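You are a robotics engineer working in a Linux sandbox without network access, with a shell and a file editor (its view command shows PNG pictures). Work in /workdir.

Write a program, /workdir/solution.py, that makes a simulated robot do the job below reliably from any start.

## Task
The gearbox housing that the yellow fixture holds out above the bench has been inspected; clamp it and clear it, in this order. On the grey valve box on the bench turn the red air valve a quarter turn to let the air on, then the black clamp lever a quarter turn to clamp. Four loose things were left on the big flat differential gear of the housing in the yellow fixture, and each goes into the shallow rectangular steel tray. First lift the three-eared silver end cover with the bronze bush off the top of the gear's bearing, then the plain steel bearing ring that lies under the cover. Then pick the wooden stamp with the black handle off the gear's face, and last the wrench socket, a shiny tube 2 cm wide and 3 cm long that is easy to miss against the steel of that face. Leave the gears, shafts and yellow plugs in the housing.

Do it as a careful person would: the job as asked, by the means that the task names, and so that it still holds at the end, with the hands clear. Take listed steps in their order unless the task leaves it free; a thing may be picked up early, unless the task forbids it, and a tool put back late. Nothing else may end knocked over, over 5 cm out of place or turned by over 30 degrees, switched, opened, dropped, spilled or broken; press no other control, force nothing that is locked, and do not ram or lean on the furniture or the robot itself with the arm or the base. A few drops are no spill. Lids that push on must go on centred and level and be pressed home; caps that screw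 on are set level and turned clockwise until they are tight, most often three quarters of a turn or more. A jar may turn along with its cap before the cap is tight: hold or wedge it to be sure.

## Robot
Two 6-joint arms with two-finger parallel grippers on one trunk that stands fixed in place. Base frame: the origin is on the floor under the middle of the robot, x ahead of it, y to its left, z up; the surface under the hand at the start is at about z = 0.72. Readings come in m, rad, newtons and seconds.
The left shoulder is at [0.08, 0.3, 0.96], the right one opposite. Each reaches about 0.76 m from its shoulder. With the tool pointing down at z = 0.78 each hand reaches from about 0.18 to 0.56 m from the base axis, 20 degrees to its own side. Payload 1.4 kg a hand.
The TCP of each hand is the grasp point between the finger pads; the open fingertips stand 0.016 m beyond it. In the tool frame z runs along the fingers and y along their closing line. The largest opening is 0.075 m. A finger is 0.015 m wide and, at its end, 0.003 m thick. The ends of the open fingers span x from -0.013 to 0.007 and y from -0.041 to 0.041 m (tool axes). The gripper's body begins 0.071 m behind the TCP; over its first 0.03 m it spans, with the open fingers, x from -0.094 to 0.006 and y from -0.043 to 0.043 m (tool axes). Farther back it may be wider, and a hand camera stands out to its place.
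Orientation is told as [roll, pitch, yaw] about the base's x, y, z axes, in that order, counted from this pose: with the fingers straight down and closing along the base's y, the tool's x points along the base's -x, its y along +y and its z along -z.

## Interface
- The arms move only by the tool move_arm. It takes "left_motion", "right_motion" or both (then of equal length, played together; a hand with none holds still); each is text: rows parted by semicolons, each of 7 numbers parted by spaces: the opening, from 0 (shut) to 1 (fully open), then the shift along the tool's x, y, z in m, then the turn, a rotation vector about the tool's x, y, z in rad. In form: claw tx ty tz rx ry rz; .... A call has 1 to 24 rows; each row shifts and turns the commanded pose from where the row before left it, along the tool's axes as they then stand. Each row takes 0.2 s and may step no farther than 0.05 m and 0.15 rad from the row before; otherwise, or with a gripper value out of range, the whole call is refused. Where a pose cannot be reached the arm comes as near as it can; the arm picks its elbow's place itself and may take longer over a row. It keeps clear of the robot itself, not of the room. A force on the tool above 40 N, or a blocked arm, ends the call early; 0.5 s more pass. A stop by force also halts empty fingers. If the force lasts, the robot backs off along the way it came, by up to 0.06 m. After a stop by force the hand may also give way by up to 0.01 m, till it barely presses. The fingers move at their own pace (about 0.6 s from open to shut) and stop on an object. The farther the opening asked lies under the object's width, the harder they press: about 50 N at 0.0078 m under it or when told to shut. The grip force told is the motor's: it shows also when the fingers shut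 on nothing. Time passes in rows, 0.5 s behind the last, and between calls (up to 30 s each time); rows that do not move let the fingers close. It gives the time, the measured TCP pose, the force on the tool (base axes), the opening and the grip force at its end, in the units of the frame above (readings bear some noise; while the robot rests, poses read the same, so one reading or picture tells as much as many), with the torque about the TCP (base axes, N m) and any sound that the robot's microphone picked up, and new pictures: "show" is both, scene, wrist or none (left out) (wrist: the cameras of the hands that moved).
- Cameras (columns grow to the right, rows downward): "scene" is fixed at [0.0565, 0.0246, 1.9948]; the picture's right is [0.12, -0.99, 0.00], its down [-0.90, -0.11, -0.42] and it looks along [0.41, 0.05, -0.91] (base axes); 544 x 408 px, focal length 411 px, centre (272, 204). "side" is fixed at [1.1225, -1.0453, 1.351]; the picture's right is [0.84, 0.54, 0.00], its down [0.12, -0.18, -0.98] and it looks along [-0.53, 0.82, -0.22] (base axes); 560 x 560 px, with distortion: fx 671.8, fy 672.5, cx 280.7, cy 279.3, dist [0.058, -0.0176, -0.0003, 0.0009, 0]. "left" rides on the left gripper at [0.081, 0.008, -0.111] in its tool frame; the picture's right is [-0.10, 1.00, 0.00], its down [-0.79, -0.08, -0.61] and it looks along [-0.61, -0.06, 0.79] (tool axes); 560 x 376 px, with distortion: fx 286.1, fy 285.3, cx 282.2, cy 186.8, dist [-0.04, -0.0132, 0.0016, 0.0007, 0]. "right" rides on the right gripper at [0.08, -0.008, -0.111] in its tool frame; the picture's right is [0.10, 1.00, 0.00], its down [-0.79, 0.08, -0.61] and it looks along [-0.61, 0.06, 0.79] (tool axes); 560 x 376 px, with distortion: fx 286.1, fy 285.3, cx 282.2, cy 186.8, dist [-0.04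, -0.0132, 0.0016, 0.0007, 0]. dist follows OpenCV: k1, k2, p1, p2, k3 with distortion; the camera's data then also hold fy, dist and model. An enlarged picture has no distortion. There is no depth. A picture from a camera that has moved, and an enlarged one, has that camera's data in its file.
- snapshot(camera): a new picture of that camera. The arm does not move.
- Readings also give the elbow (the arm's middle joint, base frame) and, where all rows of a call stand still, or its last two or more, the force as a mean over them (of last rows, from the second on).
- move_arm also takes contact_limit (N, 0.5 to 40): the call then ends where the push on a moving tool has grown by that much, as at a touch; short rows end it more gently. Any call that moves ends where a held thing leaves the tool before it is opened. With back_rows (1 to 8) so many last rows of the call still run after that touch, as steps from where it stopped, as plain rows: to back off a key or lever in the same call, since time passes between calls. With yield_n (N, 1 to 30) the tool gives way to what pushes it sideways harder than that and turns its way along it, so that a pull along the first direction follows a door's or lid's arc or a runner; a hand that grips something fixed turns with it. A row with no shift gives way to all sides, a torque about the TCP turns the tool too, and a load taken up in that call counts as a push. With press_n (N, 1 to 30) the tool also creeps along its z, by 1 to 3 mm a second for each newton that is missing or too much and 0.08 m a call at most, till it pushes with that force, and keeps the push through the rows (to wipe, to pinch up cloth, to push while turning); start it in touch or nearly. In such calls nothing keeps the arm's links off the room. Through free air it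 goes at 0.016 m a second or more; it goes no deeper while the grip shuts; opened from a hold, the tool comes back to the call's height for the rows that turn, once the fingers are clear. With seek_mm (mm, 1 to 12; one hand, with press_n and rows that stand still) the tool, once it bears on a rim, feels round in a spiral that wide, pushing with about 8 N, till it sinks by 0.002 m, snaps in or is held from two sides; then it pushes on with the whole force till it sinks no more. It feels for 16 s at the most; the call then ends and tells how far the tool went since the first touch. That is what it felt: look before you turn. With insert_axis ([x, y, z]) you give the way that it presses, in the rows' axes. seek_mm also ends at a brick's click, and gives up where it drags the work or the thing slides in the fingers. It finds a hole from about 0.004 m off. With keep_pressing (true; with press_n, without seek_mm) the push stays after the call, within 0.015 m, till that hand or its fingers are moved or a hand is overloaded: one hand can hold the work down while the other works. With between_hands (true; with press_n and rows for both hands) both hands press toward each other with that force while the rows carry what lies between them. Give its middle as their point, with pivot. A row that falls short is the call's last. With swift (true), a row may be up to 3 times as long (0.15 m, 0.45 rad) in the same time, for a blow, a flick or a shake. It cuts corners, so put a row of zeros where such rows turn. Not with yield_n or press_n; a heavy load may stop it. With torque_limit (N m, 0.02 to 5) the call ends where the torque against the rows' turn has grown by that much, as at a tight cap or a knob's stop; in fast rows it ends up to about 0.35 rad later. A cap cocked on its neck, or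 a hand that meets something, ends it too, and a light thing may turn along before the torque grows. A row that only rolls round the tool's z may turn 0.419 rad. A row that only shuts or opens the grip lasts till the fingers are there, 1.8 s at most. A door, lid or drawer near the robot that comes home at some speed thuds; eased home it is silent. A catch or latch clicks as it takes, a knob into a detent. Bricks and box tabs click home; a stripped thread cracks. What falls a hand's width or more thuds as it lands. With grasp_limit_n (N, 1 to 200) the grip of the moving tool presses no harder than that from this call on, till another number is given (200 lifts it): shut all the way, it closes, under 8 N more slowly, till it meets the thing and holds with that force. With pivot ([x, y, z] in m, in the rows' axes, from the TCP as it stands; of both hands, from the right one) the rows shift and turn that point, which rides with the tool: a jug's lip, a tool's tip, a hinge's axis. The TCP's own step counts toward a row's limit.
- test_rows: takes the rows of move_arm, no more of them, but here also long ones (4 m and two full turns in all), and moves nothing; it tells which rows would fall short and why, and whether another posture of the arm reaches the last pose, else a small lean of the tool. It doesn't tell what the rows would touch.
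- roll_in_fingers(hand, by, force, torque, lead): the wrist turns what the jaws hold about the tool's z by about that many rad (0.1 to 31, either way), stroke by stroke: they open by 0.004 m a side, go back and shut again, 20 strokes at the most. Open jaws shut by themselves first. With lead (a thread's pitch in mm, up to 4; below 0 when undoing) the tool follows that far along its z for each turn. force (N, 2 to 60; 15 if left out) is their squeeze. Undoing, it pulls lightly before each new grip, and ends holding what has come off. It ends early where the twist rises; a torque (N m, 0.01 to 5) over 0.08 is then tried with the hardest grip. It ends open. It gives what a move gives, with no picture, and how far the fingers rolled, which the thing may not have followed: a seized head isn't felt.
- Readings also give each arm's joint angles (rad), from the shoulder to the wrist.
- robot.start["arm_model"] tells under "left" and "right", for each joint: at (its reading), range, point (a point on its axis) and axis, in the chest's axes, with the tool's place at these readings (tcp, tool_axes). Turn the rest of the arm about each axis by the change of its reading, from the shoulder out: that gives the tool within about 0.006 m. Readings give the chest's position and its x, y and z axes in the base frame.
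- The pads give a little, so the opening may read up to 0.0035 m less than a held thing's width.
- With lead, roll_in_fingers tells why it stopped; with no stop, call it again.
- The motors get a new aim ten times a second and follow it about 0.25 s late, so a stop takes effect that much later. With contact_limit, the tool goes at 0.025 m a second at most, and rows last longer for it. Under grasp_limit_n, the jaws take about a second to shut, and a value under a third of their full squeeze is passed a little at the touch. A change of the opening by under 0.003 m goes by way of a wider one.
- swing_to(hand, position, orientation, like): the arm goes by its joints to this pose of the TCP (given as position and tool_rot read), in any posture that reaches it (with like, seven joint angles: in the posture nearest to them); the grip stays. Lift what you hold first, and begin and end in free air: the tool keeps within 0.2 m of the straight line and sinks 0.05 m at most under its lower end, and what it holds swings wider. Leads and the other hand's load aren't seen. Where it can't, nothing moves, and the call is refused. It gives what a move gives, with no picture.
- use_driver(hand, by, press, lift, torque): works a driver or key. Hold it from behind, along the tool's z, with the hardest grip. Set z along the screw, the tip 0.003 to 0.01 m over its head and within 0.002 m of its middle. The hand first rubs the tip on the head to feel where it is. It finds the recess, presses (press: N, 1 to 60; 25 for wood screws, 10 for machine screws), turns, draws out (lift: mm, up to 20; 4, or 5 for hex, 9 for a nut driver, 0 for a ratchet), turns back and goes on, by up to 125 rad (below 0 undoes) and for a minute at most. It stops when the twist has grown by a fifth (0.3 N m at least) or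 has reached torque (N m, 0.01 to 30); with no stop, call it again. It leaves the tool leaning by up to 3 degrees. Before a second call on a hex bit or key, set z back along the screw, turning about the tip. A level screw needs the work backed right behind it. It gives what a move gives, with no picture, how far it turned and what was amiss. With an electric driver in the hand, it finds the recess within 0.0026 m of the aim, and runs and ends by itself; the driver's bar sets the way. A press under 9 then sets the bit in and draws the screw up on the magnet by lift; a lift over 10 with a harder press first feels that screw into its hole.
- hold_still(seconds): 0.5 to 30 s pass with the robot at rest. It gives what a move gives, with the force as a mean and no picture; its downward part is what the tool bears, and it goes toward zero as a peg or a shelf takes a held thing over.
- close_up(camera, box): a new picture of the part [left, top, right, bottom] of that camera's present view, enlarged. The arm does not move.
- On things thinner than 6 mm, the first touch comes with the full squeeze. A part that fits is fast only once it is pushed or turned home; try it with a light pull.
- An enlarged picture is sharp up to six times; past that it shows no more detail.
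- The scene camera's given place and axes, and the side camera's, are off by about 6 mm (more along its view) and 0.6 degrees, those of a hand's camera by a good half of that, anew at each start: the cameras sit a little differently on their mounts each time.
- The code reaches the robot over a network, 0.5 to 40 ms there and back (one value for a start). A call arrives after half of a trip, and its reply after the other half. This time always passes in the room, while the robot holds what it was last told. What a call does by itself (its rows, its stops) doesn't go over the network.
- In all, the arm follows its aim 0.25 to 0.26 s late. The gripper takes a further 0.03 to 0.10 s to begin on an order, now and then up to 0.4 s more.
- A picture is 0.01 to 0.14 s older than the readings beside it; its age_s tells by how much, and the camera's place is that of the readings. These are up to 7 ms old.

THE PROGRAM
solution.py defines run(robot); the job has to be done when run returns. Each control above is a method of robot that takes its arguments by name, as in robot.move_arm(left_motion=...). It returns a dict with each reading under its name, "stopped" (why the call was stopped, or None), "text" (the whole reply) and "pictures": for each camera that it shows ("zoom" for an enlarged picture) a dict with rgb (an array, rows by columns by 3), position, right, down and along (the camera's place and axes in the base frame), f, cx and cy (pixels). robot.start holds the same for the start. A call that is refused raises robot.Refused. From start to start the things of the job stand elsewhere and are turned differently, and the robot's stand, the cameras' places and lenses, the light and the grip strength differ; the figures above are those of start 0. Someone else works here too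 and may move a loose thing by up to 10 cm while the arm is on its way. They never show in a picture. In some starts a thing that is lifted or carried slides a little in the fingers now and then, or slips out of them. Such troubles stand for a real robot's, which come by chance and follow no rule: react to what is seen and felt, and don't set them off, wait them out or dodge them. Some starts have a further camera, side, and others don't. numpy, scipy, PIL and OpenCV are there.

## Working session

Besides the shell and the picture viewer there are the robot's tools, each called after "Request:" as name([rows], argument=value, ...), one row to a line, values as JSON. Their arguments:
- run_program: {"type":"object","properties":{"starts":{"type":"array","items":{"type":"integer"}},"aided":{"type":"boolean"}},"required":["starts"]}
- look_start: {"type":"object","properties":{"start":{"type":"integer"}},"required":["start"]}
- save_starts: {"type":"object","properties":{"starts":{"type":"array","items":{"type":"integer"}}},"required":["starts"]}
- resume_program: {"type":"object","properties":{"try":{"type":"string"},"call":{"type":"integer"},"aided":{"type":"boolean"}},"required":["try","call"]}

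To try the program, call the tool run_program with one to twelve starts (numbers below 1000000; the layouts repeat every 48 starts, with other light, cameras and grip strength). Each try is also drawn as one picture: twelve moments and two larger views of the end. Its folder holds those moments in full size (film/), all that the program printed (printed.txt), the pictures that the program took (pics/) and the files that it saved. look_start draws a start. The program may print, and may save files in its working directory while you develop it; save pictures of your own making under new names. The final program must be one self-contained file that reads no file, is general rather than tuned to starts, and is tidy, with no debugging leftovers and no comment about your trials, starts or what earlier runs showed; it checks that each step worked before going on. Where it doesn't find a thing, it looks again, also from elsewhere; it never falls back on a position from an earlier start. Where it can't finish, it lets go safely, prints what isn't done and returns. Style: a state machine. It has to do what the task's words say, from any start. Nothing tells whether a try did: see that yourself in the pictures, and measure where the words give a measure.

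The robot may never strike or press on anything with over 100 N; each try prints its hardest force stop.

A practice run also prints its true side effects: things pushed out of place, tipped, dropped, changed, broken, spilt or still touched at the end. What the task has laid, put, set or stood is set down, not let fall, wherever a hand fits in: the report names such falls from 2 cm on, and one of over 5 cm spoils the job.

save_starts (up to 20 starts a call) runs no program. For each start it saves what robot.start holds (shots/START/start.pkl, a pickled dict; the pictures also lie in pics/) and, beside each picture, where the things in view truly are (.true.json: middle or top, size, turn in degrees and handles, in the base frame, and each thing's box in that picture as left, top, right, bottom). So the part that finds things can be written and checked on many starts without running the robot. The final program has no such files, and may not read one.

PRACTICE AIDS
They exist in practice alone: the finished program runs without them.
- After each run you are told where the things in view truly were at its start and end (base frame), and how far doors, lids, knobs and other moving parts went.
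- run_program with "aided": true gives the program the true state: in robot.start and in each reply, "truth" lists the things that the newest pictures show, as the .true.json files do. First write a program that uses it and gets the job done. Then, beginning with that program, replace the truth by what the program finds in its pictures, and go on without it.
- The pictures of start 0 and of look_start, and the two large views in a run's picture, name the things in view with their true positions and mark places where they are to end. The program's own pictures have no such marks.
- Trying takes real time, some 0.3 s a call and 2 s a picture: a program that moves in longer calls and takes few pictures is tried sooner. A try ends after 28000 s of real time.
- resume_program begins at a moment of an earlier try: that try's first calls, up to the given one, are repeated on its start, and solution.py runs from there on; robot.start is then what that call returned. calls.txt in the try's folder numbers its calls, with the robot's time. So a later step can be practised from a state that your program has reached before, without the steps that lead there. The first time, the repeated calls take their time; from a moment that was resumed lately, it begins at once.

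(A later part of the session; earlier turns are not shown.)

Request:
run_program(starts=[163,211,52,103,62,64], aided=true)

```text
start 163: the program ran to its end; ended at 436 s after 244 calls; force stops 0; side effects: none; picture: runs/043_start163/film.png
truly, at the start (base frame, m): red air valve middle [0.343, -0.548, 0.794], turned to 0.0 degrees (shut 0.0, open 90.0); black clamp lever middle [0.276, -0.637, 0.794], turned to 90.0 degrees (shut 0.0, open 90.0); bearing end cover middle [0.655, -0.307, 1.227], turned -135.0 degrees; steel drip tray middle [0.247, -0.301, 0.732], turned -41.0 degrees; bearing outer ring middle [0.654, -0.303, 1.209], turned -135.0 degrees; inspection stamp middle [0.577, -0.282, 1.195], turned -104.0 degrees; socket middle [0.64, -0.23, 1.175], turned -135.0 degrees; gauge plunger middle [0.042, -0.933, 0.801], slid to -0.0 (shut 0.0, open 0.037); plugs drawer middle [0.259, -0.358, 0.597], slid to 0.0 (shut 0.0, open 0.36); taper roller bearing middle [0.481, -0.382, 0.735], turned -45.0 degrees; short-pinion output shaft middle [0.59, 0.365, 1.314], turned -95.0 degrees; gearbox housing middle [0.676, 0.366, 1.294], turned -112.0 degrees; yellow dust plug middle [0.529, 0.283, 1.383], turned -135.0 degrees; input shaft middle [0.656, 0.277, 1.357], turned -61.0 degrees
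truly, at the end (base frame, m): red air valve middle [0.365, -0.548, 0.794], turned to 90.0 degrees (shut 0.0, open 90.0); black clamp lever middle [0.254, -0.637, 0.794], turned to -0.0 degrees (shut 0.0, open 90.0); bearing end cover middle [0.29, -0.256, 0.734], turned -54.0 degrees; steel drip tray middle [0.246, -0.297, 0.732], turned -42.0 degrees; bearing outer ring middle [0.256, -0.337, 0.732], turned 147.0 degrees; inspection stamp middle [0.308, -0.316, 0.763], turned -35.0 degrees; socket middle [0.258, -0.206, 0.734], turned 21.0 degrees; bronze bush middle [0.29, -0.256, 0.745], slid to 0.0 (shut 0.0, open 0.011); taper roller bearing middle [0.481, -0.382, 0.735], turned -45.0 degrees; taper roller bearing middle [0.537, -0.325, 0.735], turned -75.0 degrees; short-pinion output shaft middle [0.613, -0.422, 1.082], turned -67.0 degrees; taper roller bearing middle [0.594, -0.269, 0.735], turned -105.0 degrees; blue parts tray middle [0.601, -0.332, 0.729], turned -135.0 degrees; differential gear middle [0.654, -0.303, 1.111], turned -84.0 degrees; gearbox housing middle [0.689, -0.381, 1.061], turned -84.0 degrees; taper roller bearing middle [0.651, -0.212, 0.735], turned -135.0 degrees
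truly, parts that move: red air valve turns from 0 (shut) to 90 (open) degrees: 0 at the start, 0 to 90 on the way, 90 at the end; black clamp lever turns from 0 (shut) to 90 (open) degrees: 90 at the start, -0 to 90 on the way, -0 at the end; gauge plunger slides from 0 (shut) to 37 (open) mm: -0 at the start, -0 to -0 on the way, -0 at the end; plugs drawer slides from 0 (shut) to 360 (open) mm: 0 at the start, 0 to 0 on the way, 0 at the end; bronze bush slides from 0 (shut) to 11 (open) mm: 0 at the start, 0 to 0 on the way, 0 at the end; yellow clamp jaw slides from -3 (shut) to 40 (open) mm: 0.7 at the start, 0.7 to 0.7 on the way, 0.7 at the end
All done.
[435.7] END real 618

start 211: the program ran to its end; ended at 463 s after 263 calls; force stops 0; side effects: none; picture: runs/043_start211/film.png
truly, at the start (base frame, m): red air valve middle [0.343, -0.548, 0.794], turned to 0.0 degrees (shut 0.0, open 90.0); black clamp lever middle [0.276, -0.637, 0.794], turned to 90.0 degrees (shut 0.0, open 90.0); bearing end cover middle [0.655, -0.307, 1.227], turned -135.0 degrees; steel drip tray middle [0.247, -0.301, 0.732], turned -41.0 degrees; bearing outer ring middle [0.654, -0.303, 1.209], turned -135.0 degrees; inspection stamp middle [0.577, -0.282, 1.195], turned -104.0 degrees; socket middle [0.64, -0.23, 1.175], turned -135.0 degrees; gauge plunger middle [0.042, -0.933, 0.801], slid to -0.0 (shut 0.0, open 0.037); plugs drawer middle [0.259, -0.358, 0.597], slid to 0.0 (shut 0.0, open 0.36); taper roller bearing middle [0.481, -0.382, 0.735], turned -45.0 degrees; gauge lifting lever middle [0.015, -0.968, 0.858], turned to -0.0 degrees (shut 0.0, open 60.0); short-pinion output shaft middle [0.59, 0.365, 1.314], turned -95.0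 degrees; gearbox housing middle [0.676, 0.366, 1.294], turned -112.0 degrees; bolts drawer middle [-0.095, -0.711, 0.597], slid to 0.0 (shut 0.0, open 0.36); input shaft middle [0.656, 0.277, 1.357], turned -61.0 degrees
truly, at the end (base frame, m): red air valve middle [0.365, -0.548, 0.794], turned to 90.0 degrees (shut 0.0, open 90.0); black clamp lever middle [0.254, -0.637, 0.794], turned to -0.0 degrees (shut 0.0, open 90.0); bearing end cover middle [0.297, -0.26, 0.734], turned -69.0 degrees; steel drip tray middle [0.246, -0.291, 0.732], turned -41.0 degrees; bearing outer ring middle [0.25, -0.349, 0.732], turned 140.0 degrees; inspection stamp middle [0.272, -0.195, 0.758], turned -41.0 degrees; socket middle [0.238, -0.221, 0.738], turned -58.0 degrees; bronze bush middle [0.297, -0.26, 0.745], slid to 0.0 (shut 0.0, open 0.011); taper roller bearing middle [0.481, -0.382, 0.735], turned -45.0 degrees; taper roller bearing middle [0.537, -0.325, 0.735], turned -75.0 degrees; short-pinion output shaft middle [0.613, -0.422, 1.082], turned -67.0 degrees; taper roller bearing middle [0.594, -0.269, 0.735], turned -105.0 degrees; blue parts tray middle [0.601, -0.332, 0.729], turned -135.0 degrees; differential gear middle [0.654, -0.303, 1.111], turned -84.0 degrees; gearbox housing middle [0.689, -0.381, 1.061], turned -84.0 degrees; taper roller bearing middle [0.651, -0.212, 0.735], turned -135.0 degrees
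truly, parts that move: red air valve turns from 0 (shut) to 90 (open) degrees: 0 at the start, 0 to 90 on the way, 90 at the end; black clamp lever turns from 0 (shut) to 90 (open) degrees: 90 at the start, -0 to 90 on the way, -0 at the end; gauge plunger slides from 0 (shut) to 37 (open) mm: -0 at the start, -0 to -0 on the way, -0 at the end; plugs drawer slides from 0 (shut) to 360 (open) mm: 0 at the start, 0 to 0 on the way, 0 at the end; gauge lifting lever turns from 0 (shut) to 60 (open) degrees: -0 at the start, -0 to -0 on the way, -0 at the end; bolts drawer slides from 0 (shut) to 360 (open) mm: 0 at the start, 0 to 0 on the way, 0 at the end; bronze bush slides from 0 (shut) to 11 (open) mm: 0 at the start, 0 to 0 on the way, 0 at the end; yellow clamp jaw slides from -3 (shut) to 40 (open) mm: 0.7 at the start, 0.7 to 0.7 on the way, 0.7 at the end
Setback: the fingers did not get the bearing ring.
All done.
[462.8] END real 611

start 52: the program ran to its end; ended at 576 s after 333 calls; force stops 0; side effects: none; picture: runs/043_start52/film.png
truly, at the start (base frame, m): red air valve middle [0.63, -0.096, 0.794], turned to 0.0 degrees (shut 0.0, open 90.0); black clamp lever middle [0.646, -0.205, 0.794], turned to 90.0 degrees (shut 0.0, open 90.0); bearing end cover middle [0.68, 0.296, 1.227], turned -90.0 degrees; steel drip tray middle [0.426, -0.122, 0.732], turned -46.0 degrees; bearing outer ring middle [0.677, 0.299, 1.209], turned -90.0 degrees; inspection stamp middle [0.608, 0.258, 1.195], turned -59.0 degrees; socket middle [0.615, 0.34, 1.175], turned -90.0 degrees; taper roller bearing middle [0.61, 0.28, 0.735], turned -60.0 degrees; taper roller bearing middle [0.61, 0.36, 0.735], turned -90.0 degrees; taper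 roller bearing middle [0.61, 0.2, 0.735], turned -30.0 degrees; blue parts tray middle [0.66, 0.24, 0.729], turned -90.0 degrees; taper roller bearing middle [0.61, 0.12, 0.735], turned 0.0 degrees; differential gear middle [0.677, 0.299, 1.111], turned -39.0 degrees; bolts drawer middle [0.436, -0.52, 0.597], slid to 0.0 (shut 0.0, open 0.36); gauge power key middle [0.678, -0.58, 0.855], slid to -0.0 (shut 0.0, open 0.002); short-pinion output shaft middle [0.732, 0.185, 1.082], turned -22.0 degrees
truly, at the end (base frame, m): red air valve middle [0.646, -0.08, 0.794], turned to 90.0 degrees (shut 0.0, open 90.0); black clamp lever middle [0.63, -0.221, 0.794], turned to -0.0 degrees (shut 0.0, open 90.0); bearing end cover middle [0.373, 0.262, 0.73], turned -122.0 degrees; steel drip tray middle [0.426, -0.122, 0.732], turned -46.0 degrees; bearing outer ring middle [0.434, -0.076, 0.732], turned -121.0 degrees; inspection stamp middle [0.431, -0.165, 0.737], turned -132.0 degrees; socket middle [0.334, -0.119, 0.738], turned -109.0 degrees; bronze bush middle [0.373, 0.262, 0.741], slid to -0.0 (shut 0.0, open 0.011); taper roller bearing middle [0.61, 0.28, 0.735], turned -60.0 degrees; taper roller bearing middle [0.61, 0.36, 0.735], turned -90.0 degrees; differential gear middle [0.677, 0.299, 1.111], turned -39.0 degrees; taper roller bearing middle [0.61, 0.2, 0.735], turned -30.0 degrees; blue parts tray middle [0.66, 0.24, 0.729], turned -90.0 degrees; taper roller bearing middle [0.61, 0.12, 0.735], turned 0.0 degrees; short-pinion output shaft middle [0.732, 0.185, 1.082], turned -22.0 degrees; gearbox housing middle [0.756, 0.268, 1.061], turned -39.0 degrees
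truly, parts that move: red air valve turns from 0 (shut) to 90 (open) degrees: 0 at the start, 0 to 90 on the way, 90 at the end; black clamp lever turns from 0 (shut) to 90 (open) degrees: 90 at the start, -0 to 90 on the way, -0 at the end; bolts drawer slides from 0 (shut) to 360 (open) mm: 0 at the start, 0 to 0 on the way, 0 at the end; gauge power key slides from 0 (shut) to 2 (open) mm: -0 at the start, -0 to -0 on the way, -0 at the end; plugs drawer slides from 0 (shut) to 360 (open) mm: 0 at the start, 0 to 0 on the way, 0 at the end; gauge plunger slides from 0 (shut) to 37 (open) mm: -0 at the start, -0 to -0 on the way, -0 at the end; gauge lifting lever turns from 0 (shut) to 60 (open) degrees: -0 at the start, -0 to -0 on the way, -0 at the end; bronze bush slides from 0 (shut) to 11 (open) mm: 0 at the start, 0 to 0 on the way, -0 at the end
Setback: the left arm stopped in row 24 (left hand): the held thing left the tool; the commanded pose is now the measured one.
Setback: there is no room to take up the end cover.
Setback: there is no room to take up the end cover.
Setback: there is no room to take up the end cover.
Setback: there is no room to take up the end cover.
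Not done: the end cover.
[575.9] END real 724

start 103: the program ran to its end; ended at 401 s after 227 calls; force stops 0; side effects: none; picture: runs/043_start103/film.png
truly, at the start (base frame, m): red air valve middle [0.58, -0.046, 0.794], turned to 0.0 degrees (shut 0.0, open 90.0); black clamp lever middle [0.596, -0.155, 0.794], turned to 90.0 degrees (shut 0.0, open 90.0); bearing end cover middle [0.63, 0.346, 1.227], turned -90.0 degrees; steel drip tray middle [0.338, -0.014, 0.732], turned -109.0 degrees; bearing outer ring middle [0.627, 0.349, 1.209], turned -90.0 degrees; inspection stamp middle [0.558, 0.308, 1.195], turned -59.0 degrees; socket middle [0.565, 0.39, 1.175], turned -90.0 degrees; taper roller bearing middle [0.56, 0.33, 0.735], turned -60.0 degrees; taper roller bearing middle [0.56, 0.25, 0.735], turned -30.0 degrees; taper roller bearing middle [0.56, 0.41, 0.735], turned -90.0 degrees; taper roller bearing middle [0.56, 0.17, 0.735], turned 0.0 degrees; gauge power key middle [0.628, -0.53, 0.855], slid to -0.0 (shut 0.0, open 0.002); bolts drawer middle [0.386, -0.47, 0.597], slid to 0.0 (shut 0.0, open 0.36); blue parts tray middle [0.61, 0.29, 0.729], turned -90.0 degrees; gauge plunger middle [0.64, -0.53, 0.801], slid to -0.0 (shut 0.0, open 0.037); gauge lifting lever middle [0.645, -0.574, 0.858], turned to -0.0 degrees (shut 0.0, open 60.0)
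truly, at the end (base frame, m): red air valve middle [0.596, -0.03, 0.794], turned to 90.0 degrees (shut 0.0, open 90.0); black clamp lever middle [0.58, -0.171, 0.794], turned to -0.0 degrees (shut 0.0, open 90.0); bearing end cover middle [0.379, -0.053, 0.734], turned -145.0 degrees; steel drip tray middle [0.338, -0.014, 0.732], turned -109.0 degrees; bearing outer ring middle [0.308, 0.026, 0.732], turned -178.0 degrees; inspection stamp middle [0.263, -0.028, 0.758], turned -144.0 degrees; socket middle [0.409, 0.025, 0.738], turned 144.0 degrees; taper roller bearing middle [0.56, 0.33, 0.735], turned -60.0 degrees; taper roller bearing middle [0.56, 0.25, 0.735], turned -30.0 degrees; taper roller bearing middle [0.56, 0.41, 0.735], turned -90.0 degrees; differential gear middle [0.627, 0.349, 1.111], turned -39.0 degrees; taper roller bearing middle [0.56, 0.17, 0.735], turned 0.0 degrees; blue parts tray middle [0.61, 0.29, 0.729], turned -90.0 degrees; short-pinion output shaft middle [0.682, 0.235, 1.082], turned -22.0 degrees; gauge power key middle [0.628, -0.53, 0.855], slid to -0.0 (shut 0.0, open 0.002); gearbox housing middle [0.706, 0.318, 1.061], turned -39.0 degrees
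truly, parts that move: red air valve turns from 0 (shut) to 90 (open) degrees: 0 at the start, 0 to 90 on the way, 90 at the end; black clamp lever turns from 0 (shut) to 90 (open) degrees: 90 at the start, -0 to 90 on the way, -0 at the end; gauge power key slides from 0 (shut) to 2 (open) mm: -0 at the start, -0 to -0 on the way, -0 at the end; bolts drawer slides from 0 (shut) to 360 (open) mm: 0 at the start, 0 to 0 on the way, 0 at the end; gauge plunger slides from 0 (shut) to 37 (open) mm: -0 at the start, -0 to -0 on the way, -0 at the end; gauge lifting lever turns from 0 (shut) to 60 (open) degrees: -0 at the start, -0 to -0 on the way, -0 at the end; plugs drawer slides from 0 (shut) to 360 (open) mm: 0 at the start, 0 to 0 on the way, 0 at the end; bronze bush slides from 0 (shut) to 11 (open) mm: 0 at the start, 0 to 0 on the way, 0 at the end
All done.
[400.6] END real 537

start 62: the program ran to its end; ended at 455 s after 260 calls; force stops 0; side effects: none; picture: runs/043_start62/film.png
truly, at the start (base frame, m): red air valve middle [0.63, -0.146, 0.794], turned to 0.0 degrees (shut 0.0, open 90.0); black clamp lever middle [0.646, -0.255, 0.794], turned to 90.0 degrees (shut 0.0, open 90.0); bearing end cover middle [0.68, 0.246, 1.227], turned -90.0 degrees; steel drip tray middle [0.384, -0.053, 0.732], turned -93.0 degrees; bearing outer ring middle [0.677, 0.249, 1.209], turned -90.0 degrees; inspection stamp middle [0.608, 0.208, 1.195], turned -59.0 degrees; socket middle [0.615, 0.29, 1.175], turned -90.0 degrees; taper roller bearing middle [0.61, 0.31, 0.735], turned -90.0 degrees; taper roller bearing middle [0.61, 0.23, 0.735], turned -60.0 degrees; taper roller bearing middle [0.61, 0.15, 0.735], turned -30.0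 degrees; blue parts tray middle [0.66, 0.19, 0.729], turned -90.0 degrees; taper roller bearing middle [0.61, 0.07, 0.735], turned 0.0 degrees; plugs drawer middle [0.436, -0.07, 0.597], slid to 0.0 (shut 0.0, open 0.36); differential gear middle [0.677, 0.249, 1.111], turned -39.0 degrees; short-pinion output shaft middle [0.732, 0.135, 1.082], turned -22.0 degrees
truly, at the end (base frame, m): red air valve middle [0.646, -0.13, 0.794], turned to 90.0 degrees (shut 0.0, open 90.0); black clamp lever middle [0.63, -0.271, 0.794], turned to -0.0 degrees (shut 0.0, open 90.0); bearing end cover middle [0.432, -0.083, 0.734], turned -150.0 degrees; steel drip tray middle [0.384, -0.053, 0.732], turned -93.0 degrees; bearing outer ring middle [0.343, -0.025, 0.732], turned -120.0 degrees; inspection stamp middle [0.319, -0.082, 0.758], turned -93.0 degrees; socket middle [0.444, 0.01, 0.738], turned -139.0 degrees; taper roller bearing middle [0.61, 0.23, 0.735], turned -60.0 degrees; taper roller bearing middle [0.61, 0.31, 0.735], turned -90.0 degrees; taper roller bearing middle [0.61, 0.15, 0.735], turned -30.0 degrees; differential gear middle [0.677, 0.249, 1.111], turned -39.0 degrees; blue parts tray middle [0.66, 0.19, 0.729], turned -90.0 degrees; taper roller bearing middle [0.61, 0.07, 0.735], turned 0.0 degrees; short-pinion output shaft middle [0.732, 0.135, 1.082], turned -22.0 degrees; bronze bush middle [0.432, -0.083, 0.745], slid to 0.0 (shut 0.0, open 0.011); gearbox housing middle [0.756, 0.218, 1.061], turned -39.0 degrees
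truly, parts that move: red air valve turns from 0 (shut) to 90 (open) degrees: 0 at the start, 0 to 90 on the way, 90 at the end; black clamp lever turns from 0 (shut) to 90 (open) degrees: 90 at the start, -0 to 90 on the way, -0 at the end; plugs drawer slides from 0 (shut) to 360 (open) mm: 0 at the start, 0 to 0 on the way, 0 at the end; gauge plunger slides from 0 (shut) to 37 (open) mm: -0 at the start, -0 to -0 on the way, -0 at the end; gauge lifting lever turns from 0 (shut) to 60 (open) degrees: -0 at the start, -0 to -0 on the way, -0 at the end; bronze bush slides from 0 (shut) to 11 (open) mm: 0 at the start, 0 to 0 on the way, 0 at the end; bolts drawer slides from 0 (shut) to 360 (open) mm: 0 at the start, 0 to 0 on the way, 0 at the end; yellow clamp jaw slides from -3 (shut) to 40 (open) mm: 0.7 at the start, 0.7 to 0.7 on the way, 0.7 at the end
All done.
[455.3] END real 605

start 64: the program ran to its end; ended at 419 s after 242 calls; force stops 0; side effects: none; picture: runs/043_start64/film.png
truly, at the start (base frame, m): red air valve middle [0.63, -0.096, 0.794], turned to 0.0 degrees (shut 0.0, open 90.0); black clamp lever middle [0.646, -0.205, 0.794], turned to 90.0 degrees (shut 0.0, open 90.0); bearing end cover middle [0.68, 0.296, 1.227], turned -90.0 degrees; steel drip tray middle [0.405, -0.039, 0.732], turned -9.0 degrees; bearing outer ring middle [0.677, 0.299, 1.209], turned -90.0 degrees; inspection stamp middle [0.608, 0.258, 1.195], turned -59.0 degrees; socket middle [0.615, 0.34, 1.175], turned -90.0 degrees; taper roller bearing middle [0.61, 0.28, 0.735], turned -60.0 degrees; taper roller bearing middle [0.61, 0.36, 0.735], turned -90.0 degrees; taper roller bearing middle [0.61, 0.2, 0.735], turned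 -30.0 degrees; blue parts tray middle [0.66, 0.24, 0.729], turned -90.0 degrees; taper roller bearing middle [0.61, 0.12, 0.735], turned 0.0 degrees; bolts drawer middle [0.436, -0.52, 0.597], slid to 0.0 (shut 0.0, open 0.36); differential gear middle [0.677, 0.299, 1.111], turned -39.0 degrees; gauge power key middle [0.678, -0.58, 0.855], slid to -0.0 (shut 0.0, open 0.002); short-pinion output shaft middle [0.732, 0.185, 1.082], turned -22.0 degrees
truly, at the end (base frame, m): red air valve middle [0.646, -0.08, 0.794], turned to 90.0 degrees (shut 0.0, open 90.0); black clamp lever middle [0.63, -0.221, 0.794], turned to -0.0 degrees (shut 0.0, open 90.0); bearing end cover middle [0.425, -0.089, 0.734], turned -118.0 degrees; steel drip tray middle [0.405, -0.039, 0.732], turned -9.0 degrees; bearing outer ring middle [0.397, -0.004, 0.732], turned -116.0 degrees; inspection stamp middle [0.453, 0.018, 0.758], turned -97.0 degrees; socket middle [0.351, -0.064, 0.738], turned -141.0 degrees; taper roller bearing middle [0.61, 0.28, 0.735], turned -60.0 degrees; taper roller bearing middle [0.61, 0.36, 0.735], turned -90.0 degrees; taper roller bearing middle [0.61, 0.2, 0.735], turned -30.0 degrees; differential gear middle [0.677, 0.299, 1.111], turned -39.0 degrees; blue parts tray middle [0.66, 0.24, 0.729], turned -90.0 degrees; taper roller bearing middle [0.61, 0.12, 0.735], turned 0.0 degrees; short-pinion output shaft middle [0.732, 0.185, 1.082], turned -22.0 degrees; gearbox housing middle [0.756, 0.268, 1.061], turned -39.0 degrees; wide-gear output shaft middle [0.808, 0.311, 1.079], turned -5.0 degrees
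truly, parts that move: red air valve turns from 0 (shut) to 90 (open) degrees: 0 at the start, 0 to 90 on the way, 90 at the end; black clamp lever turns from 0 (shut) to 90 (open) degrees: 90 at the start, -0 to 90 on the way, -0 at the end; bolts drawer slides from 0 (shut) to 360 (open) mm: 0 at the start, 0 to 0 on the way, 0 at the end; gauge power key slides from 0 (shut) to 2 (open) mm: -0 at the start, -0 to -0 on the way, -0 at the end; plugs drawer slides from 0 (shut) to 360 (open) mm: 0 at the start, 0 to 0 on the way, 0 at the end; bronze bush slides from 0 (shut) to 11 (open) mm: 0 at the start, 0 to 0 on the way, 0 at the end; yellow clamp jaw slides from -3 (shut) to 40 (open) mm: 0.7 at the start, 0.7 to 0.7 on the way, 0.7 at the end
Setback: the left hand does not recognise what is before it.
All done.
[418.5] END real 562
```

View /workdir/runs/043_start52/film.png

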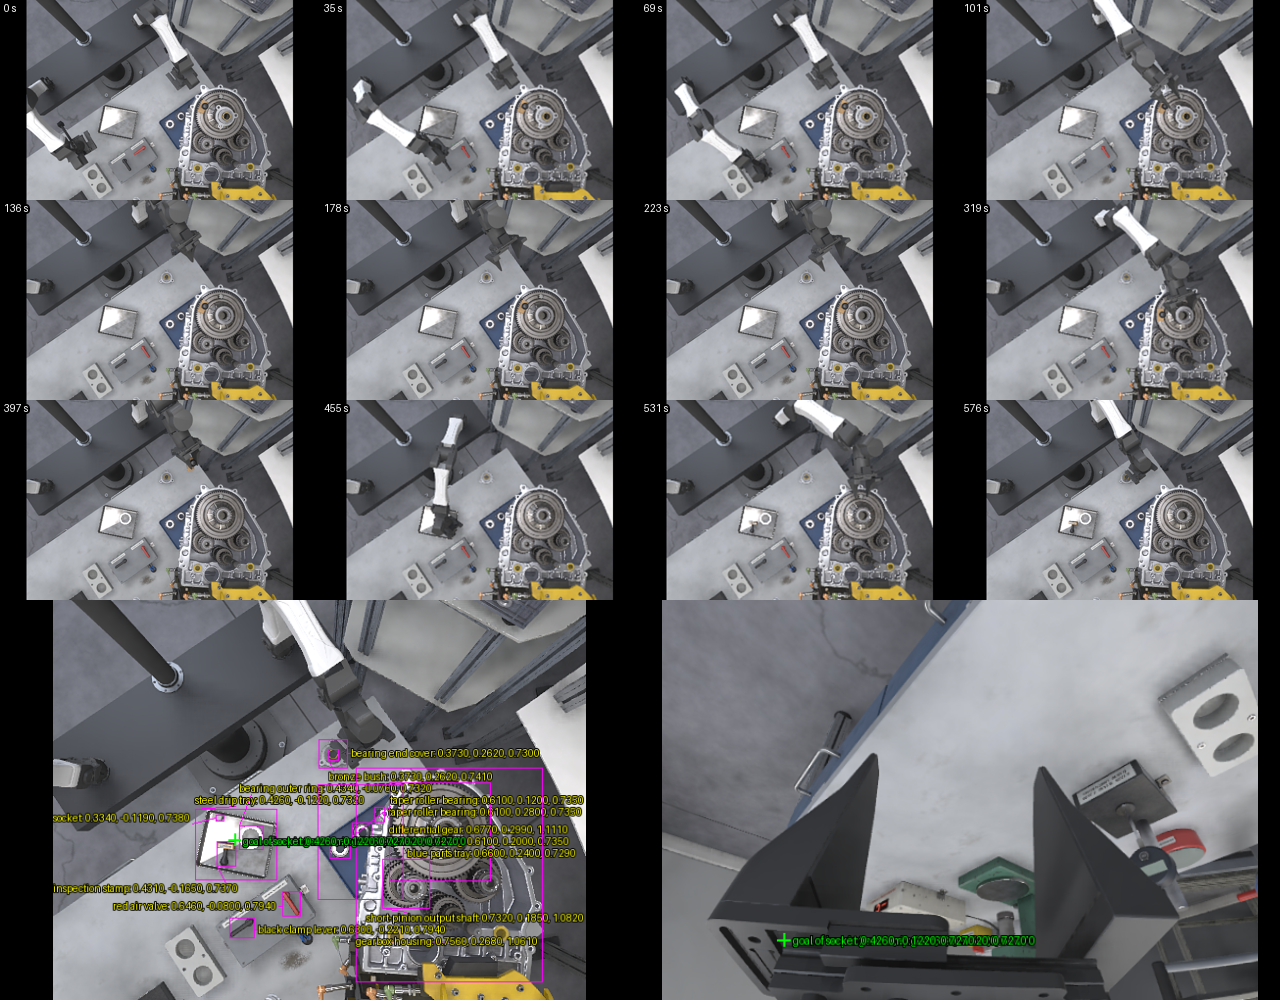

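```bash
cd /workdir; grep -n -E "STATE|TROUBLE|TRUTH|recognise|changes|plan_|heard" runs/043_start52/log.txt | sed -n 12,200p | cut -c1-190
```

```text
42:[ 33.3] STATE view_levers end cover real 48
44:[ 35.0]     TRUTH red air valve [646. -80. 794.] None tilt None None
47:[ 35.0] STATE turn_lever end cover real 54
63:[ 56.3] STATE view_levers end cover real 79
65:[ 58.0]     TRUTH black clamp lever [ 638. -218.  794.] None tilt None None
68:[ 58.0] STATE turn_lever end cover real 83
77:[ 72.2]   heard heard: click
83:[ 76.9] STATE view_levers end cover real 94
85:[ 78.5]     TRUTH black clamp lever [ 630. -221.  794.] None tilt None None
88:[ 78.5] STATE leave_levers end cover real 98
90:[ 84.0] STATE view_gear end cover real 100
98:[ 94.8] STATE choose_grip end cover real 116
99:[ 94.8]   plan_grip end cover slide 0 [ 680.4  294.1 1243.6] heading 8 dip 4 merit 14.2 room 13.0 gap 0.0 q [0.07, 0.7, 0.56, 0.45, 1.78, -0.0]
100:[ 94.8] STATE approach end cover real 120
108:[106.5]   plan_grip end cover slide 0 [ 677.4  293.7 1243.6] heading 8 dip 4 merit 11.4 room 12.4 gap 0.5 q [0.05, 0.69, 0.56, 0.46, 1.76, -0.02]
109:[106.5] STATE close_in end cover real 137
115:[117.1] STATE lift end cover real 147
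120:[124.8] STATE carry end cover real 159
121:[124.8]     TRUTH bearing end cover [ 457.  305. 1254.] -98.0 tilt 20 [1.228, 1.281]
124:[124.8] STATE lay_down end cover real 162
125:[131.2]   heard heard: thud
127:[131.2] TROUBLE the left arm stopped in row 24 (left hand): the held thing left the tool; the commanded pose is now the measured one
128:[131.2] STATE recover end cover real 167
130:[132.4] STATE search end cover real 168
132:[135.7]     TRUTH bearing end cover [373. 262. 730.] -122.0 tilt 0 [0.72, 0.74]
133:[135.7]   changes 24 3
134:[135.7]   recognise bearing end cover 25 spot [397.8 260.4 720. ] foot [382.  258.5 719.5] tilt 1 e 0.77
135:[135.7] STATE view_astray end cover real 176
140:[150.0] TROUBLE there is no room to take up the end cover
141:[150.0] TROUBLE there is no room to take up the end cover
142:[150.0] STATE recover end cover real 187
143:[150.0] STATE search end cover real 187
145:[155.6]   recognise bearing end cover 28 spot [378.9 262.4 720. ] foot [381.8 258.6 719. ] tilt 2 e 0.79
146:[155.6] STATE view_astray end cover real 201
151:[171.6] TROUBLE there is no room to take up the end cover
152:[171.6] TROUBLE there is no room to take up the end cover
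153:[171.6] STATE recover end cover real 213
154:[171.6] STATE search end cover real 213
156:[177.6]   recognise bearing end cover 31 spot [377.3 262.9 720. ] foot [382.  258.4 719.5] tilt 1 e 0.80
157:[177.6] STATE view_astray end cover real 226
162:[193.5] TROUBLE there is no room to take up the end cover
163:[193.5] TROUBLE there is no room to take up the end cover
164:[193.5] STATE recover end cover real 241
165:[193.5] STATE search end cover real 241
167:[199.5]   recognise bearing end cover 34 spot [379.3 262.4 720. ] foot [382.  258.5 719.5] tilt 1 e 0.81
168:[199.5] STATE view_astray end cover real 260
173:[213.9] TROUBLE there is no room to take up the end cover
174:[213.9] TROUBLE there is no room to take up the end cover
175:[213.9] STATE recover end cover real 273
176:[213.9] STATE search end cover real 273
177:[213.9] STATE view_gear end cover real 273
185:[219.6] STATE search end cover real 281
186:[219.6] STATE view_gear bearing ring real 281
194:[227.5] STATE choose_grip bearing ring real 291
195:[227.5]   plan_grip stamp slide 24 [ 609.8  256.8 1212.2] heading -11 dip 14 merit 25.4 room 18.2 gap 43.2 q [0.02, 0.38, 1.02, 0.49, 1.38, -0.07]
196:[227.5] STATE approach bearing ring real 314
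204:[258.5]   plan_grip stamp slide 24 [ 609.8  256.9 1212.2] heading -13 dip 14 merit 25.4 room 17.6 gap 42.2 q [0.02, 0.39, 0.99, 0.5, 1.36, -0.08]
205:[258.5] STATE close_in bearing ring real 337
211:[269.6] STATE slide_aside bearing ring real 343
218:[280.3] STATE view_gear bearing ring real 356
220:[282.1]     TRUTH inspection stamp [ 628.  232. 1195.] -35.0 tilt 0 [1.161, 1.229]
227:[286.4] STATE choose_grip bearing ring real 368
228:[286.4]   plan_grip bearing ring slide 0 [ 672.2  299.8 1206.7] heading -15 dip 8 merit 13.8 room 6.2 gap 1.9 q [-0.09, 0.66, 0.7, 0.44, 1.21, -0.08]
229:[286.4] STATE approach bearing ring real 386
237:[308.2]   plan_grip bearing ring slide 0 [ 675.   298.7 1206.7] heading -13 dip 8 merit 13.8 room 6.5 gap -0.2 q [-0.08, 0.68, 0.64, 0.47, 1.25, -0.07]
238:[308.2] STATE close_in bearing ring real 401
244:[319.4] STATE lift bearing ring real 412
248:[325.8] STATE carry bearing ring real 420
249:[325.8]     TRUTH bearing outer ring [ 454.  300. 1271.] -78.0 tilt 18 [1.251, 1.291]
251:[325.8]     TRUTH bearing outer ring [ 453.  300. 1278.] -78.0 tilt 17 [1.258, 1.297]
253:[325.8] STATE lay_down bearing ring real 424
255:[335.2]     TRUTH bearing outer ring [367. -52. 885.] -131.0 tilt 66 [0.843, 0.927]
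257:[335.2]   plan_place [446.1 -71.  741.3] [-49.6  40.    0. ] gap 9.7 local [-30.  40.   4.]
259:[342.2]     TRUTH bearing outer ring [431. -83. 817.] -125.0 tilt 33 [0.788, 0.846]
268:[353.9] STATE check_laid bearing ring real 456
270:[355.9]     TRUTH bearing outer ring [434. -76. 732.] -121.0 tilt 0 [0.724, 0.74]
273:[355.9] STATE view_gear stamp real 462
280:[366.8] STATE choose_grip stamp real 475
281:[366.8]   plan_grip stamp slide 0 [ 630.6  230.7 1212.7] heading -7 dip 16 merit 25.9 room 23.6 gap 42.4 q [0.12, 0.58, 0.66, 0.68, 1.55, -0.05]
282:[366.8] STATE approach stamp real 489
290:[383.1]   plan_grip stamp slide 0 [ 630.2  230.7 1212.2] heading -7 dip 14 merit 25.8 room 23.6 gap 40.7 q [0.11, 0.52, 0.79, 0.58, 1.54, -0.07]
291:[383.1] STATE close_in stamp real 507
297:[392.8] STATE lift stamp real 514
300:[397.1] STATE carry stamp real 518
301:[397.1]     TRUTH inspection stamp [ 451.  302. 1256.] -27.0 tilt 11 [1.218, 1.295]
303:[397.1]     TRUTH inspection stamp [ 449.  302. 1257.] -27.0 tilt 11 [1.219, 1.296]
305:[397.1] STATE lay_down stamp real 523
307:[406.4]     TRUTH inspection stamp [349. -35. 877.] -91.0 tilt 61 [0.835, 0.918]
309:[406.4]   plan_place [ 508.3 -112.1  778. ] [-49.6  32.    0. ] gap 14.8 local [42. 56.  4.]
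318:[423.4] STATE check_laid stamp real 554
320:[425.8]     TRUTH inspection stamp [513. -89. 750.] -72.0 tilt 64 [0.723, 0.776]
323:[425.8] STATE search stamp real 558
325:[432.3]   recognise inspection stamp 75 spot [515.7 -89.3 720. ] foot [520.3 -93.3 718.8] tilt 63 e 0.62
326:[432.3] STATE view_astray stamp real 569
331:[444.6]   plan_pinch [546.1 -83.8 762.1] [ 11.7  54.  -14.1] local [-0.  0. 57.] opening 50 merit 3.8
332:[444.6] STATE pinch stamp real 581
345:[466.0] STATE lift stamp real 598
349:[470.6] STATE lay_down stamp real 603
351:[479.5]     TRUTH inspection stamp [345. -31. 888.] -137.0 tilt 85 [0.866, 0.911]
353:[479.5]   plan_place [ 457.8 -170.7  763.4] [-49.6  52.  -14.1] gap 12.6 local [ 30. -24.   4.]
362:[495.1] STATE check_laid stamp real 627
364:[496.9]     TRUTH inspection stamp [ 431. -165.  737.] -132.0 tilt 91 [0.723, 0.75]
367:[496.9] STATE view_gear socket real 631
373:[506.5] STATE choose_grip socket real 641
374:[506.5]   plan_grip socket slide 0 [ 614.8  331.8 1183.1] heading -27 dip 18 merit 23.8 room 4.8 gap 13.2 q [-0.22, 0.6, 0.68, 0.77, 0.91, -0.29]
375:[506.5] STATE approach socket real 651
383:[526.6]   plan_grip socket slide 0 [ 614.4  332.  1182.7] heading -27 dip 16 merit 23.5 room 4.8 gap 13.2 q [-0.23, 0.58, 0.76, 0.66, 0.88, -0.27]
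384:[526.6] STATE close_in socket real 673
390:[537.0] STATE lift socket real 680
393:[541.9] STATE carry socket real 685
394:[541.9]     TRUTH socket [ 452.  306. 1257.] -65.0 tilt 10 [1.241, 1.274]
397:[541.9] STATE lay_down socket real 688
399:[551.2]     TRUTH socket [353. -38. 883.] -123.0 tilt 59 [0.863, 0.903]
401:[551.2]   plan_place [ 355.9 -127.7  748.7] [-49.6  36.    0. ] gap 8.1 local [-54. -64.   4.]
403:[558.0]     TRUTH socket [ 340. -128.  823.] -112.0 tilt 20 [0.805, 0.841]
412:[569.2] STATE check_laid socket real 718
414:[571.4]     TRUTH socket [ 334. -119.  738.] -109.0 tilt 0 [0.724, 0.752]
417:[571.4] STATE withdraw  real 722
```

```bash
cd /workdir; sed -n 300,323p runs/043_start52/log.txt | cut -c1-220; grep -n "^\[4[012]" runs/043_start52/moves.txt | cut -c1-200
```

```text
[397.1] STATE carry stamp real 518
[397.1]     TRUTH inspection stamp [ 451.  302. 1256.] -27.0 tilt 11 [1.218, 1.295]
[397.1]   seek steel drip tray [] at [ 441.  -122.1  720. ] yaw -46 moved [ 2.8 -1.7  0. ] e 0.64 t 0.00
[397.1]     TRUTH inspection stamp [ 449.  302. 1257.] -27.0 tilt 11 [1.219, 1.296]
[397.1]   seek steel drip tray [71] at [ 438.3 -120.4  720. ] yaw -46 moved [-2.7  1.8  0. ] e 0.67 t 0.00
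[397.1] STATE lay_down stamp real 523
[406.4]   move [373.5 -44.2 880. ] dip 76 miss [ 2.1 -3.3 -6.4] lag [-0.9 -4.  -1.5] w 22.3 elbow 1.15
[406.4]     TRUTH inspection stamp [349. -35. 877.] -91.0 tilt 61 [0.835, 0.918]
[406.4]   register tray 72 e 0.38 off [ 4.4 -9.   7.8] [-0.4 -4.7 -1.2] change [-0.3 -0.1 -0.3] [-0.1  0.  -0.1] q [ 0.3 -0.8 -1.1 -2.8  0.4  1.4] [-5.7  5.9 -3.8]
[406.4]   plan_place [ 508.3 -112.1  778. ] [-49.6  32.    0. ] gap 14.8 local [42. 56.  4.]
[413.6]   move [ 508.3 -112.1  858. ] dip 32 miss [ 1.   1.9 -0.9] lag [ 0.4 -1.8 -2.7] w 22.3 elbow 1.461
[414.9]   move [ 508.3 -112.1  838. ] dip 32 miss [-0.5  1.  -3. ] lag [-0.3 -0.7 -5.6] w 22.3 elbow 1.496
[416.5]   move [ 508.3 -112.1  814.6] dip 32 miss [-0.  -0.7  2. ] lag [-0.3 -1.4 -3.6] w 22.3 elbow 1.513
[418.0]   move [ 508.3 -112.1  786.6] dip 32 miss [ 0.3 -0.5 -0.4] lag [ 0.  -1.9 -4. ] w 22.3 elbow 1.513
[419.0]   move [ 508.3 -112.1  778. ] dip 32 miss [-0.2 -1.1 -4.8] lag [-0.2 -1.  -4.8] w 22.9 elbow 1.513
[420.5]   jaws 0.6666666666666667 0.0499 F [ 0.3 -0.5  1. ]
[422.2]   move [497.3 -99.2 810.6] dip 32 miss [ 0.4 -0.1  8.4] lag [ 0.6 -0.3  8.3] w 49.9 elbow 1.614
[423.4]   move [495.4 -96.9 858. ] dip 32 miss [ 0.9 -0.6  4.5] lag [ 1.6 -1.  12.6] w 49.9 elbow 1.597
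[423.4] STATE check_laid stamp real 554
[425.8]   move [373.5 -44.2 880. ] dip 76 miss [ -3.4  -3.4 -15.4] lag [-2.  -4.  -2.4] w 49.9 elbow 1.115
[425.8]     TRUTH inspection stamp [513. -89. 750.] -72.0 tilt 64 [0.723, 0.776]
[425.8]   register tray 73 e 0.43 off [ 4.4 -9.7  7.2] [-0.5 -4.8 -1.1] change [-0.  -1.1 -0.9] [ 0.  -0.1 -0. ] q [ 0.4 -0.8 -1.  -3.   0.3  1.5] [-5.8  5.6 -4. ]
[425.8]   seek inspection stamp [74] at [515.7 -89.3 724. ] yaw -54 moved [ 8.  22.2  0. ] e 0.20 t 0.46
[425.8] STATE search stamp real 558
142:[403.5] left 24 cmd [392.  165.6 917.5] read-cmd [-0.9  3.6 -1.4] [0.1 0.3 0.2] F [-2.6  3.7 -2.6] w 22.3 [0.4, 0.18, 0.0, 1.88, 0.72, 1.63, 0.02] []
143:[406.4] left 12 cmd [365.7 -36.  876.8] read-cmd [0.9 4.  1.5] [0.1 0.  0.9] F [-6.5  8.4 -2.4] w 22.3 [0.83, 0.77, 0.0, 1.15, 1.05, 1.58, -0.04] []
144:[413.6] left 14 cmd [ 504.1 -109.3  835.9] read-cmd [-0.4  1.8  2.7] [0.4 0.5 0.3] F [-1.8  0.8  2.2] w 22.3 [0.71, 0.84, 0.0, 1.46, -0.07, 1.43, -0.11] []
145:[414.9] left 4 cmd [ 504.7 -107.1  815.1] read-cmd [0.3 0.7 5.6] [ 0.   0.3 -0.1] F [ 0.6 -1.   2. ] w 22.3 [0.71, 0.87, 0.0, 1.5, -0.15, 1.43, -0.11] []
146:[416.5] left 5 cmd [ 503.6 -105.6  788.9] read-cmd [0.3 1.4 3.6] [ 0.1  0.3 -0.1] F [-1.1  0.5  1.4] w 22.3 [0.71, 0.92, 0.0, 1.51, -0.22, 1.44, -0.11] []
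147:[418.0] left 5 cmd [ 503.1 -105.9  763.1] read-cmd [-0.   1.9  4. ] [ 0.4  0.3 -0. ] F [-1.3  0.6  1.5] w 22.3 [0.71, 0.98, 0.0, 1.51, -0.28, 1.44, -0.11] []
148:[419.0] left 2 cmd [ 503.3 -104.3  758.2] read-cmd [0.2 1.  4.8] [0.2 0.  0.2] F [-1.6  2.   1.8] w 22.9 [0.71, 0.99, 0.0, 1.51, -0.29, 1.44, -0.11] []
149:[420.5] left 3 cmd [ 503.3 -104.3  758.2] read-cmd [0.2 1.1 4.8] [0.2 0.  0.1] F [ 0.3 -0.5  1. ] w 49.9 [0.71, 0.99, 0.0, 1.51, -0.29, 1.44, -0.11] []
150:[422.2] left 6 cmd [492.6 -91.9 791. ] read-cmd [-0.6  0.3 -8.3] [0.5 0.3 0.1] F [ 0.4 -1.3 -0.9] w 49.9 [0.71, 0.89, 0.0, 1.61, -0.28, 1.44, -0.11] []
151:[423.4] left 3 cmd [492.  -90.7 846.3] read-cmd [ -1.6   1.  -12.6] [1.  0.9 0.2] F [ 0.1 -0.4 -2.9] w 49.9 [0.7, 0.77, 0.0, 1.6, -0.14, 1.44, -0.11] []
152:[425.8] left 9 cmd [370.5 -36.2 884.9] read-cmd [2.  4.  2.4] [0.  0.2 0.2] F [-7.8  8.4 -2.2] w 49.9 [0.82, 0.77, 0.0, 1.12, 1.07, 1.55, -0.07] []
```

```bash
cd /workdir; grep -B12 -A6 TROUBLE runs/043_start64/log.txt | cut -c1-220; echo; grep -B14 -A3 TROUBLE runs/043_start211/log.txt | cut -c1-220; cat dev/sh2.py; cat dev/lib.py
```

```text
[117.9]   move [ 673.2  304.7 1267.9] dip 8 miss [-4.   0.1 18.9] lag [-3.1  0.2 10.7] w 28.9 elbow 0.517
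[119.2]   move [ 673.2  304.7 1267.9] dip 8 miss [ 1.3 -0.4 14.5] lag [-2.2 -0.4 23.6] w 28.9 elbow 0.487
[120.7]   move [ 673.2  304.7 1267.9] dip 8 miss [-3.8  0.2  5.5] lag [-5.9 -0.3 27.3] w 28.9 elbow 0.525
[124.0]   move [ 452.3  304.6 1270. ] dip 30 miss [  2.8   0.1 -11.3] lag [-2.7 -0.2 15.9] w 28.9 elbow 0.703
[124.0] STATE carry end cover real 156
[124.0]     TRUTH bearing end cover [ 439.  297. 1259.] -90.0 tilt 21 [1.235, 1.284]
[124.0]   seek steel drip tray [] at [414. -29. 720.] yaw -8 moved [1.8 0.4 0. ] e 0.61 t 0.00
[124.0]   seek steel drip tray [24] at [412.  -29.3 720. ] yaw -8 moved [-2.  -0.3  0. ] e 0.74 t 0.00
[124.0] STATE lay_down end cover real 160
[133.2]   move [341.   41.1 880. ] dip 88 miss [  2.3  -1.9 -12.6] lag [-0.4 -2.2  3.3] w 28.9 elbow 1.47
[133.2]     TRUTH bearing end cover [330.  65. 881.] -135.0 tilt 81 [0.837, 0.926]
[133.2]   register tray 25 e 0.22 off [0. 0. 0.] [ 0. -0.  0.] change [0. 0. 0.] [0. 0. 0.] q [0. 0. 0. 0. 0. 0.] [0. 0. 0.]
[133.2] TROUBLE the left hand does not recognise what is before it
[133.2] STATE recover end cover real 171
[136.4]   jaws 0.0 0.0289 F [-2.6  3.3 -2.5]
[136.4] STATE carry end cover real 172
[144.3]   move [ 452.3  304.6 1270. ] dip 30 miss [3.6 1.2 8.9] lag [ 2.9 -0.5 12.3] w 28.9 elbow 0.724
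[144.3]     TRUTH bearing end cover [ 447.  302. 1230.] -90.0 tilt 24 [1.203, 1.256]
[144.3]   seek steel drip tray [] at [414.1 -28.8 720. ] yaw -8 moved [2.1 0.6 0. ] e 0.62 t 0.00

[175.3] STATE approach bearing ring real 244
[187.9]   move [ 580.7 -276.9 1271.7] dip 16 miss [-0.6 -0.7 -2.1] lag [-1.5  4.  -3.3] w 75.0 elbow 0.637
[189.5]   move [ 604.2 -285.4 1230.7] dip 16 miss [-1.5 -3.1  8.6] lag [-3.3  0.7  5.6] w 75.0 elbow 0.92
[189.5]   register gear 37 e 0.27 off [  5.2  -0.2 -13.7] [4.2 3.6 2.5] change [-3.   0.1 -1.9] [1.7 0.4 1.4] q [-0.9  0.4 -0.1  4.3  2.8  4.3] [12.5 13.8  2.9]
[189.5]   seek bearing outer ring [38] at [ 655.9 -306.8 1201. ] yaw 0 moved [-2.5 -1.9  0. ] e 0.21 t 0.00
[193.3]   move [ 624.4 -291.3 1222.3] dip 16 miss [ 2.8 -0.6 -7.3] lag [-0.3  0.2 -1.6] w 75.0 elbow 0.824
[193.3]   register gear 39 e 0.21 off [  4.6  -0.4 -14.3] [3.3 3.8 2.1] change [-1.1 -0.2  0.2] [-0.9  0.  -0.4] q [-0.8  0.3 -0.1  4.3  2.1  3.8] [11.2 10.7  2.5]
[193.3]   seek bearing outer ring [40] at [ 657.3 -306.3 1201. ] yaw 0 moved [-1.1 -1.4  0. ] e 0.31 t 0.00
[193.3]   plan_grip bearing ring slide 0 [ 656.  -304.  1208.7] heading -20 dip 16 merit 21.2 room 7.7 gap 2.2 q [0.09, 0.57, 0.67, 0.55, 1.94, 0.06]
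[193.3] STATE close_in bearing ring real 260
[197.8]   move [ 641.3 -298.7 1218.6] dip 15 miss [ 1.7  0.9 -0.4] lag [ 1.4  1.9 -2.9] w 75.0 elbow 0.798
[197.8]   aim [ 641.3 -298.7 1218.6] from [ 1.7  0.9 -0.4] to [ 1.7  0.9 -0.4] dip 15.0 F [-7.3 -0.5 -5.7]
[199.2]   move [ 658.3 -304.8 1213.6] dip 15 miss [ 0.7 -1.1 -6.2] lag [ 2.4  0.8 -9.2] w 75.0 elbow 0.674
[202.8]   aim [ 656.  -304.  1208.7] from [ -1.6  -0.3 -11.2] to [ 5.1 -1.8 -8.2] dip 15.7 F [2.6 0.2 3.7]
[202.8] TROUBLE the fingers did not get the bearing ring
[202.8] STATE recover bearing ring real 269
[206.6]   move [ 575.1 -276.4 1261.9] dip 16 miss [-6.8  3.5  1.9] lag [-6.9  3.4  1.7] w 75.0 elbow 0.794
[206.6] STATE view_gear bearing ring real 273
import sys,cv2,glob,numpy as np
from util import sheet
ims=[]
for a in sys.argv[3:]:
    run,ns=a.split(':')
    for n in ns.split(','):
        im=cv2.imread(glob.glob(f'/workdir/runs/{run}/d{int(n):03d}.jpg')[0]); w=int(sys.argv[2]); im=cv2.resize(im,(w,im.shape[0]*w//im.shape[1]),interpolation=cv2.INTER_AREA)
        cv2.putText(im,run+':'+n,(4,14),0,0.45,(0,255,255),1); ims.append(im)
sheet(ims,int(sys.argv[1]),'/tmp/v/a.png',rgb=False)
import glob as _g
for _f in sorted(_g.glob('/workdir/src/*.py')): exec(compile(open(_f).read(),_f,'exec'))
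from util import load,loadpic,sheet
import glob,time,pickle,json
np.set_printoptions(suppress=True,linewidth=200,precision=4)
def draw(view,pairs,s=1,flip=False,col=(255,0,0),im=None,txt=None):
    if im is None: im=cv2.resize(view.rgb,None,fx=s,fy=s,interpolation=cv2.INTER_CUBIC) if s!=1 else view.rgb.copy()
    if pairs is not None and len(pairs):
      for u,v in np.rint((view.pixels(pairs[:,0])+0.5)*s-0.5).astype(int):
        if 0<=u<im.shape[1] and 0<=v<im.shape[0]: im[v,u]=col; im[v,max(u-1,0)]=col
    if flip: im=im[::-1,::-1].copy()
    if txt: cv2.putText(im,txt,(4,16),0,0.5,(255,255,0),1,cv2.LINE_AA)
    return im
def truth_things(T):
    g=np.array(T['bearing outer ring']['centre']); yaw=T['bearing outer ring']['yaw']+90
    gear=Thing(GEAR+HOUSING,[g[0],g[1],FACE_Z],yaw)
    foot=lambda n:[*T[n]['centre'][:2],T[n]['foot_top_z'][0]]
    return dict(gear=gear,ring=Thing(RING,foot('bearing outer ring')),cover=Thing(COVER,foot('bearing end cover')),
      stamp=Thing(STAMP,foot('inspection stamp'),T['inspection stamp']['yaw']),socket=Thing(SOCKET,foot('socket')),
      tray=Thing(TRAY,foot('steel drip tray'),T['steel drip tray']['yaw']),box=Thing(VALVE_BOX,T['red air valve']['pivot'],yaw),
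      red=Thing(lever('red'),T['red air valve']['pivot'],yaw-90),black=Thing(lever('black'),T['black clamp lever']['pivot'],yaw))

def show(view,things,s=1,flip=False,txt=None,others=()):
    return draw(view,Sketch(view,things,others,0,3000).pairs,s,flip,txt=txt)

SH={'COVER':COVER,'RING':RING,'STAMP':STAMP,'SOCKET':SOCKET,'TRAY':TRAY,'VALVE_BOX':VALVE_BOX,'gear':GEAR+HOUSING,'red':lever('red'),'black':lever('black')}
def loadlook(f):
    L=pickle.load(open(f,'rb')); rgb=cv2.imdecode(L['jpg'],1)
    a=L['axes']; v=View(dict(position=L['eye'],right=a[:,0],down=a[:,1],along=a[:,2],f=L['f'],cx=L['centre'][0]+.5,cy=L['centre'][1]+.5,rgb=rgb))
    L['view']=v; L['th']=[Thing(SH[n],at,yaw) for n,at,yaw in L['things']]; L['names']=[t[0] for t in L['things']]; L['file']=f
    return L
def crop(view,things,box,s,txt=None):
    im=show(view,things,s); x0,y0,x1,y1=box; im=im[y0*s:y1*s,x0*s:x1*s][::-1,::-1].copy()
    if txt: cv2.putText(im,txt,(4,16),0,0.5,(255,255,0),1,cv2.LINE_AA)
    return im
```

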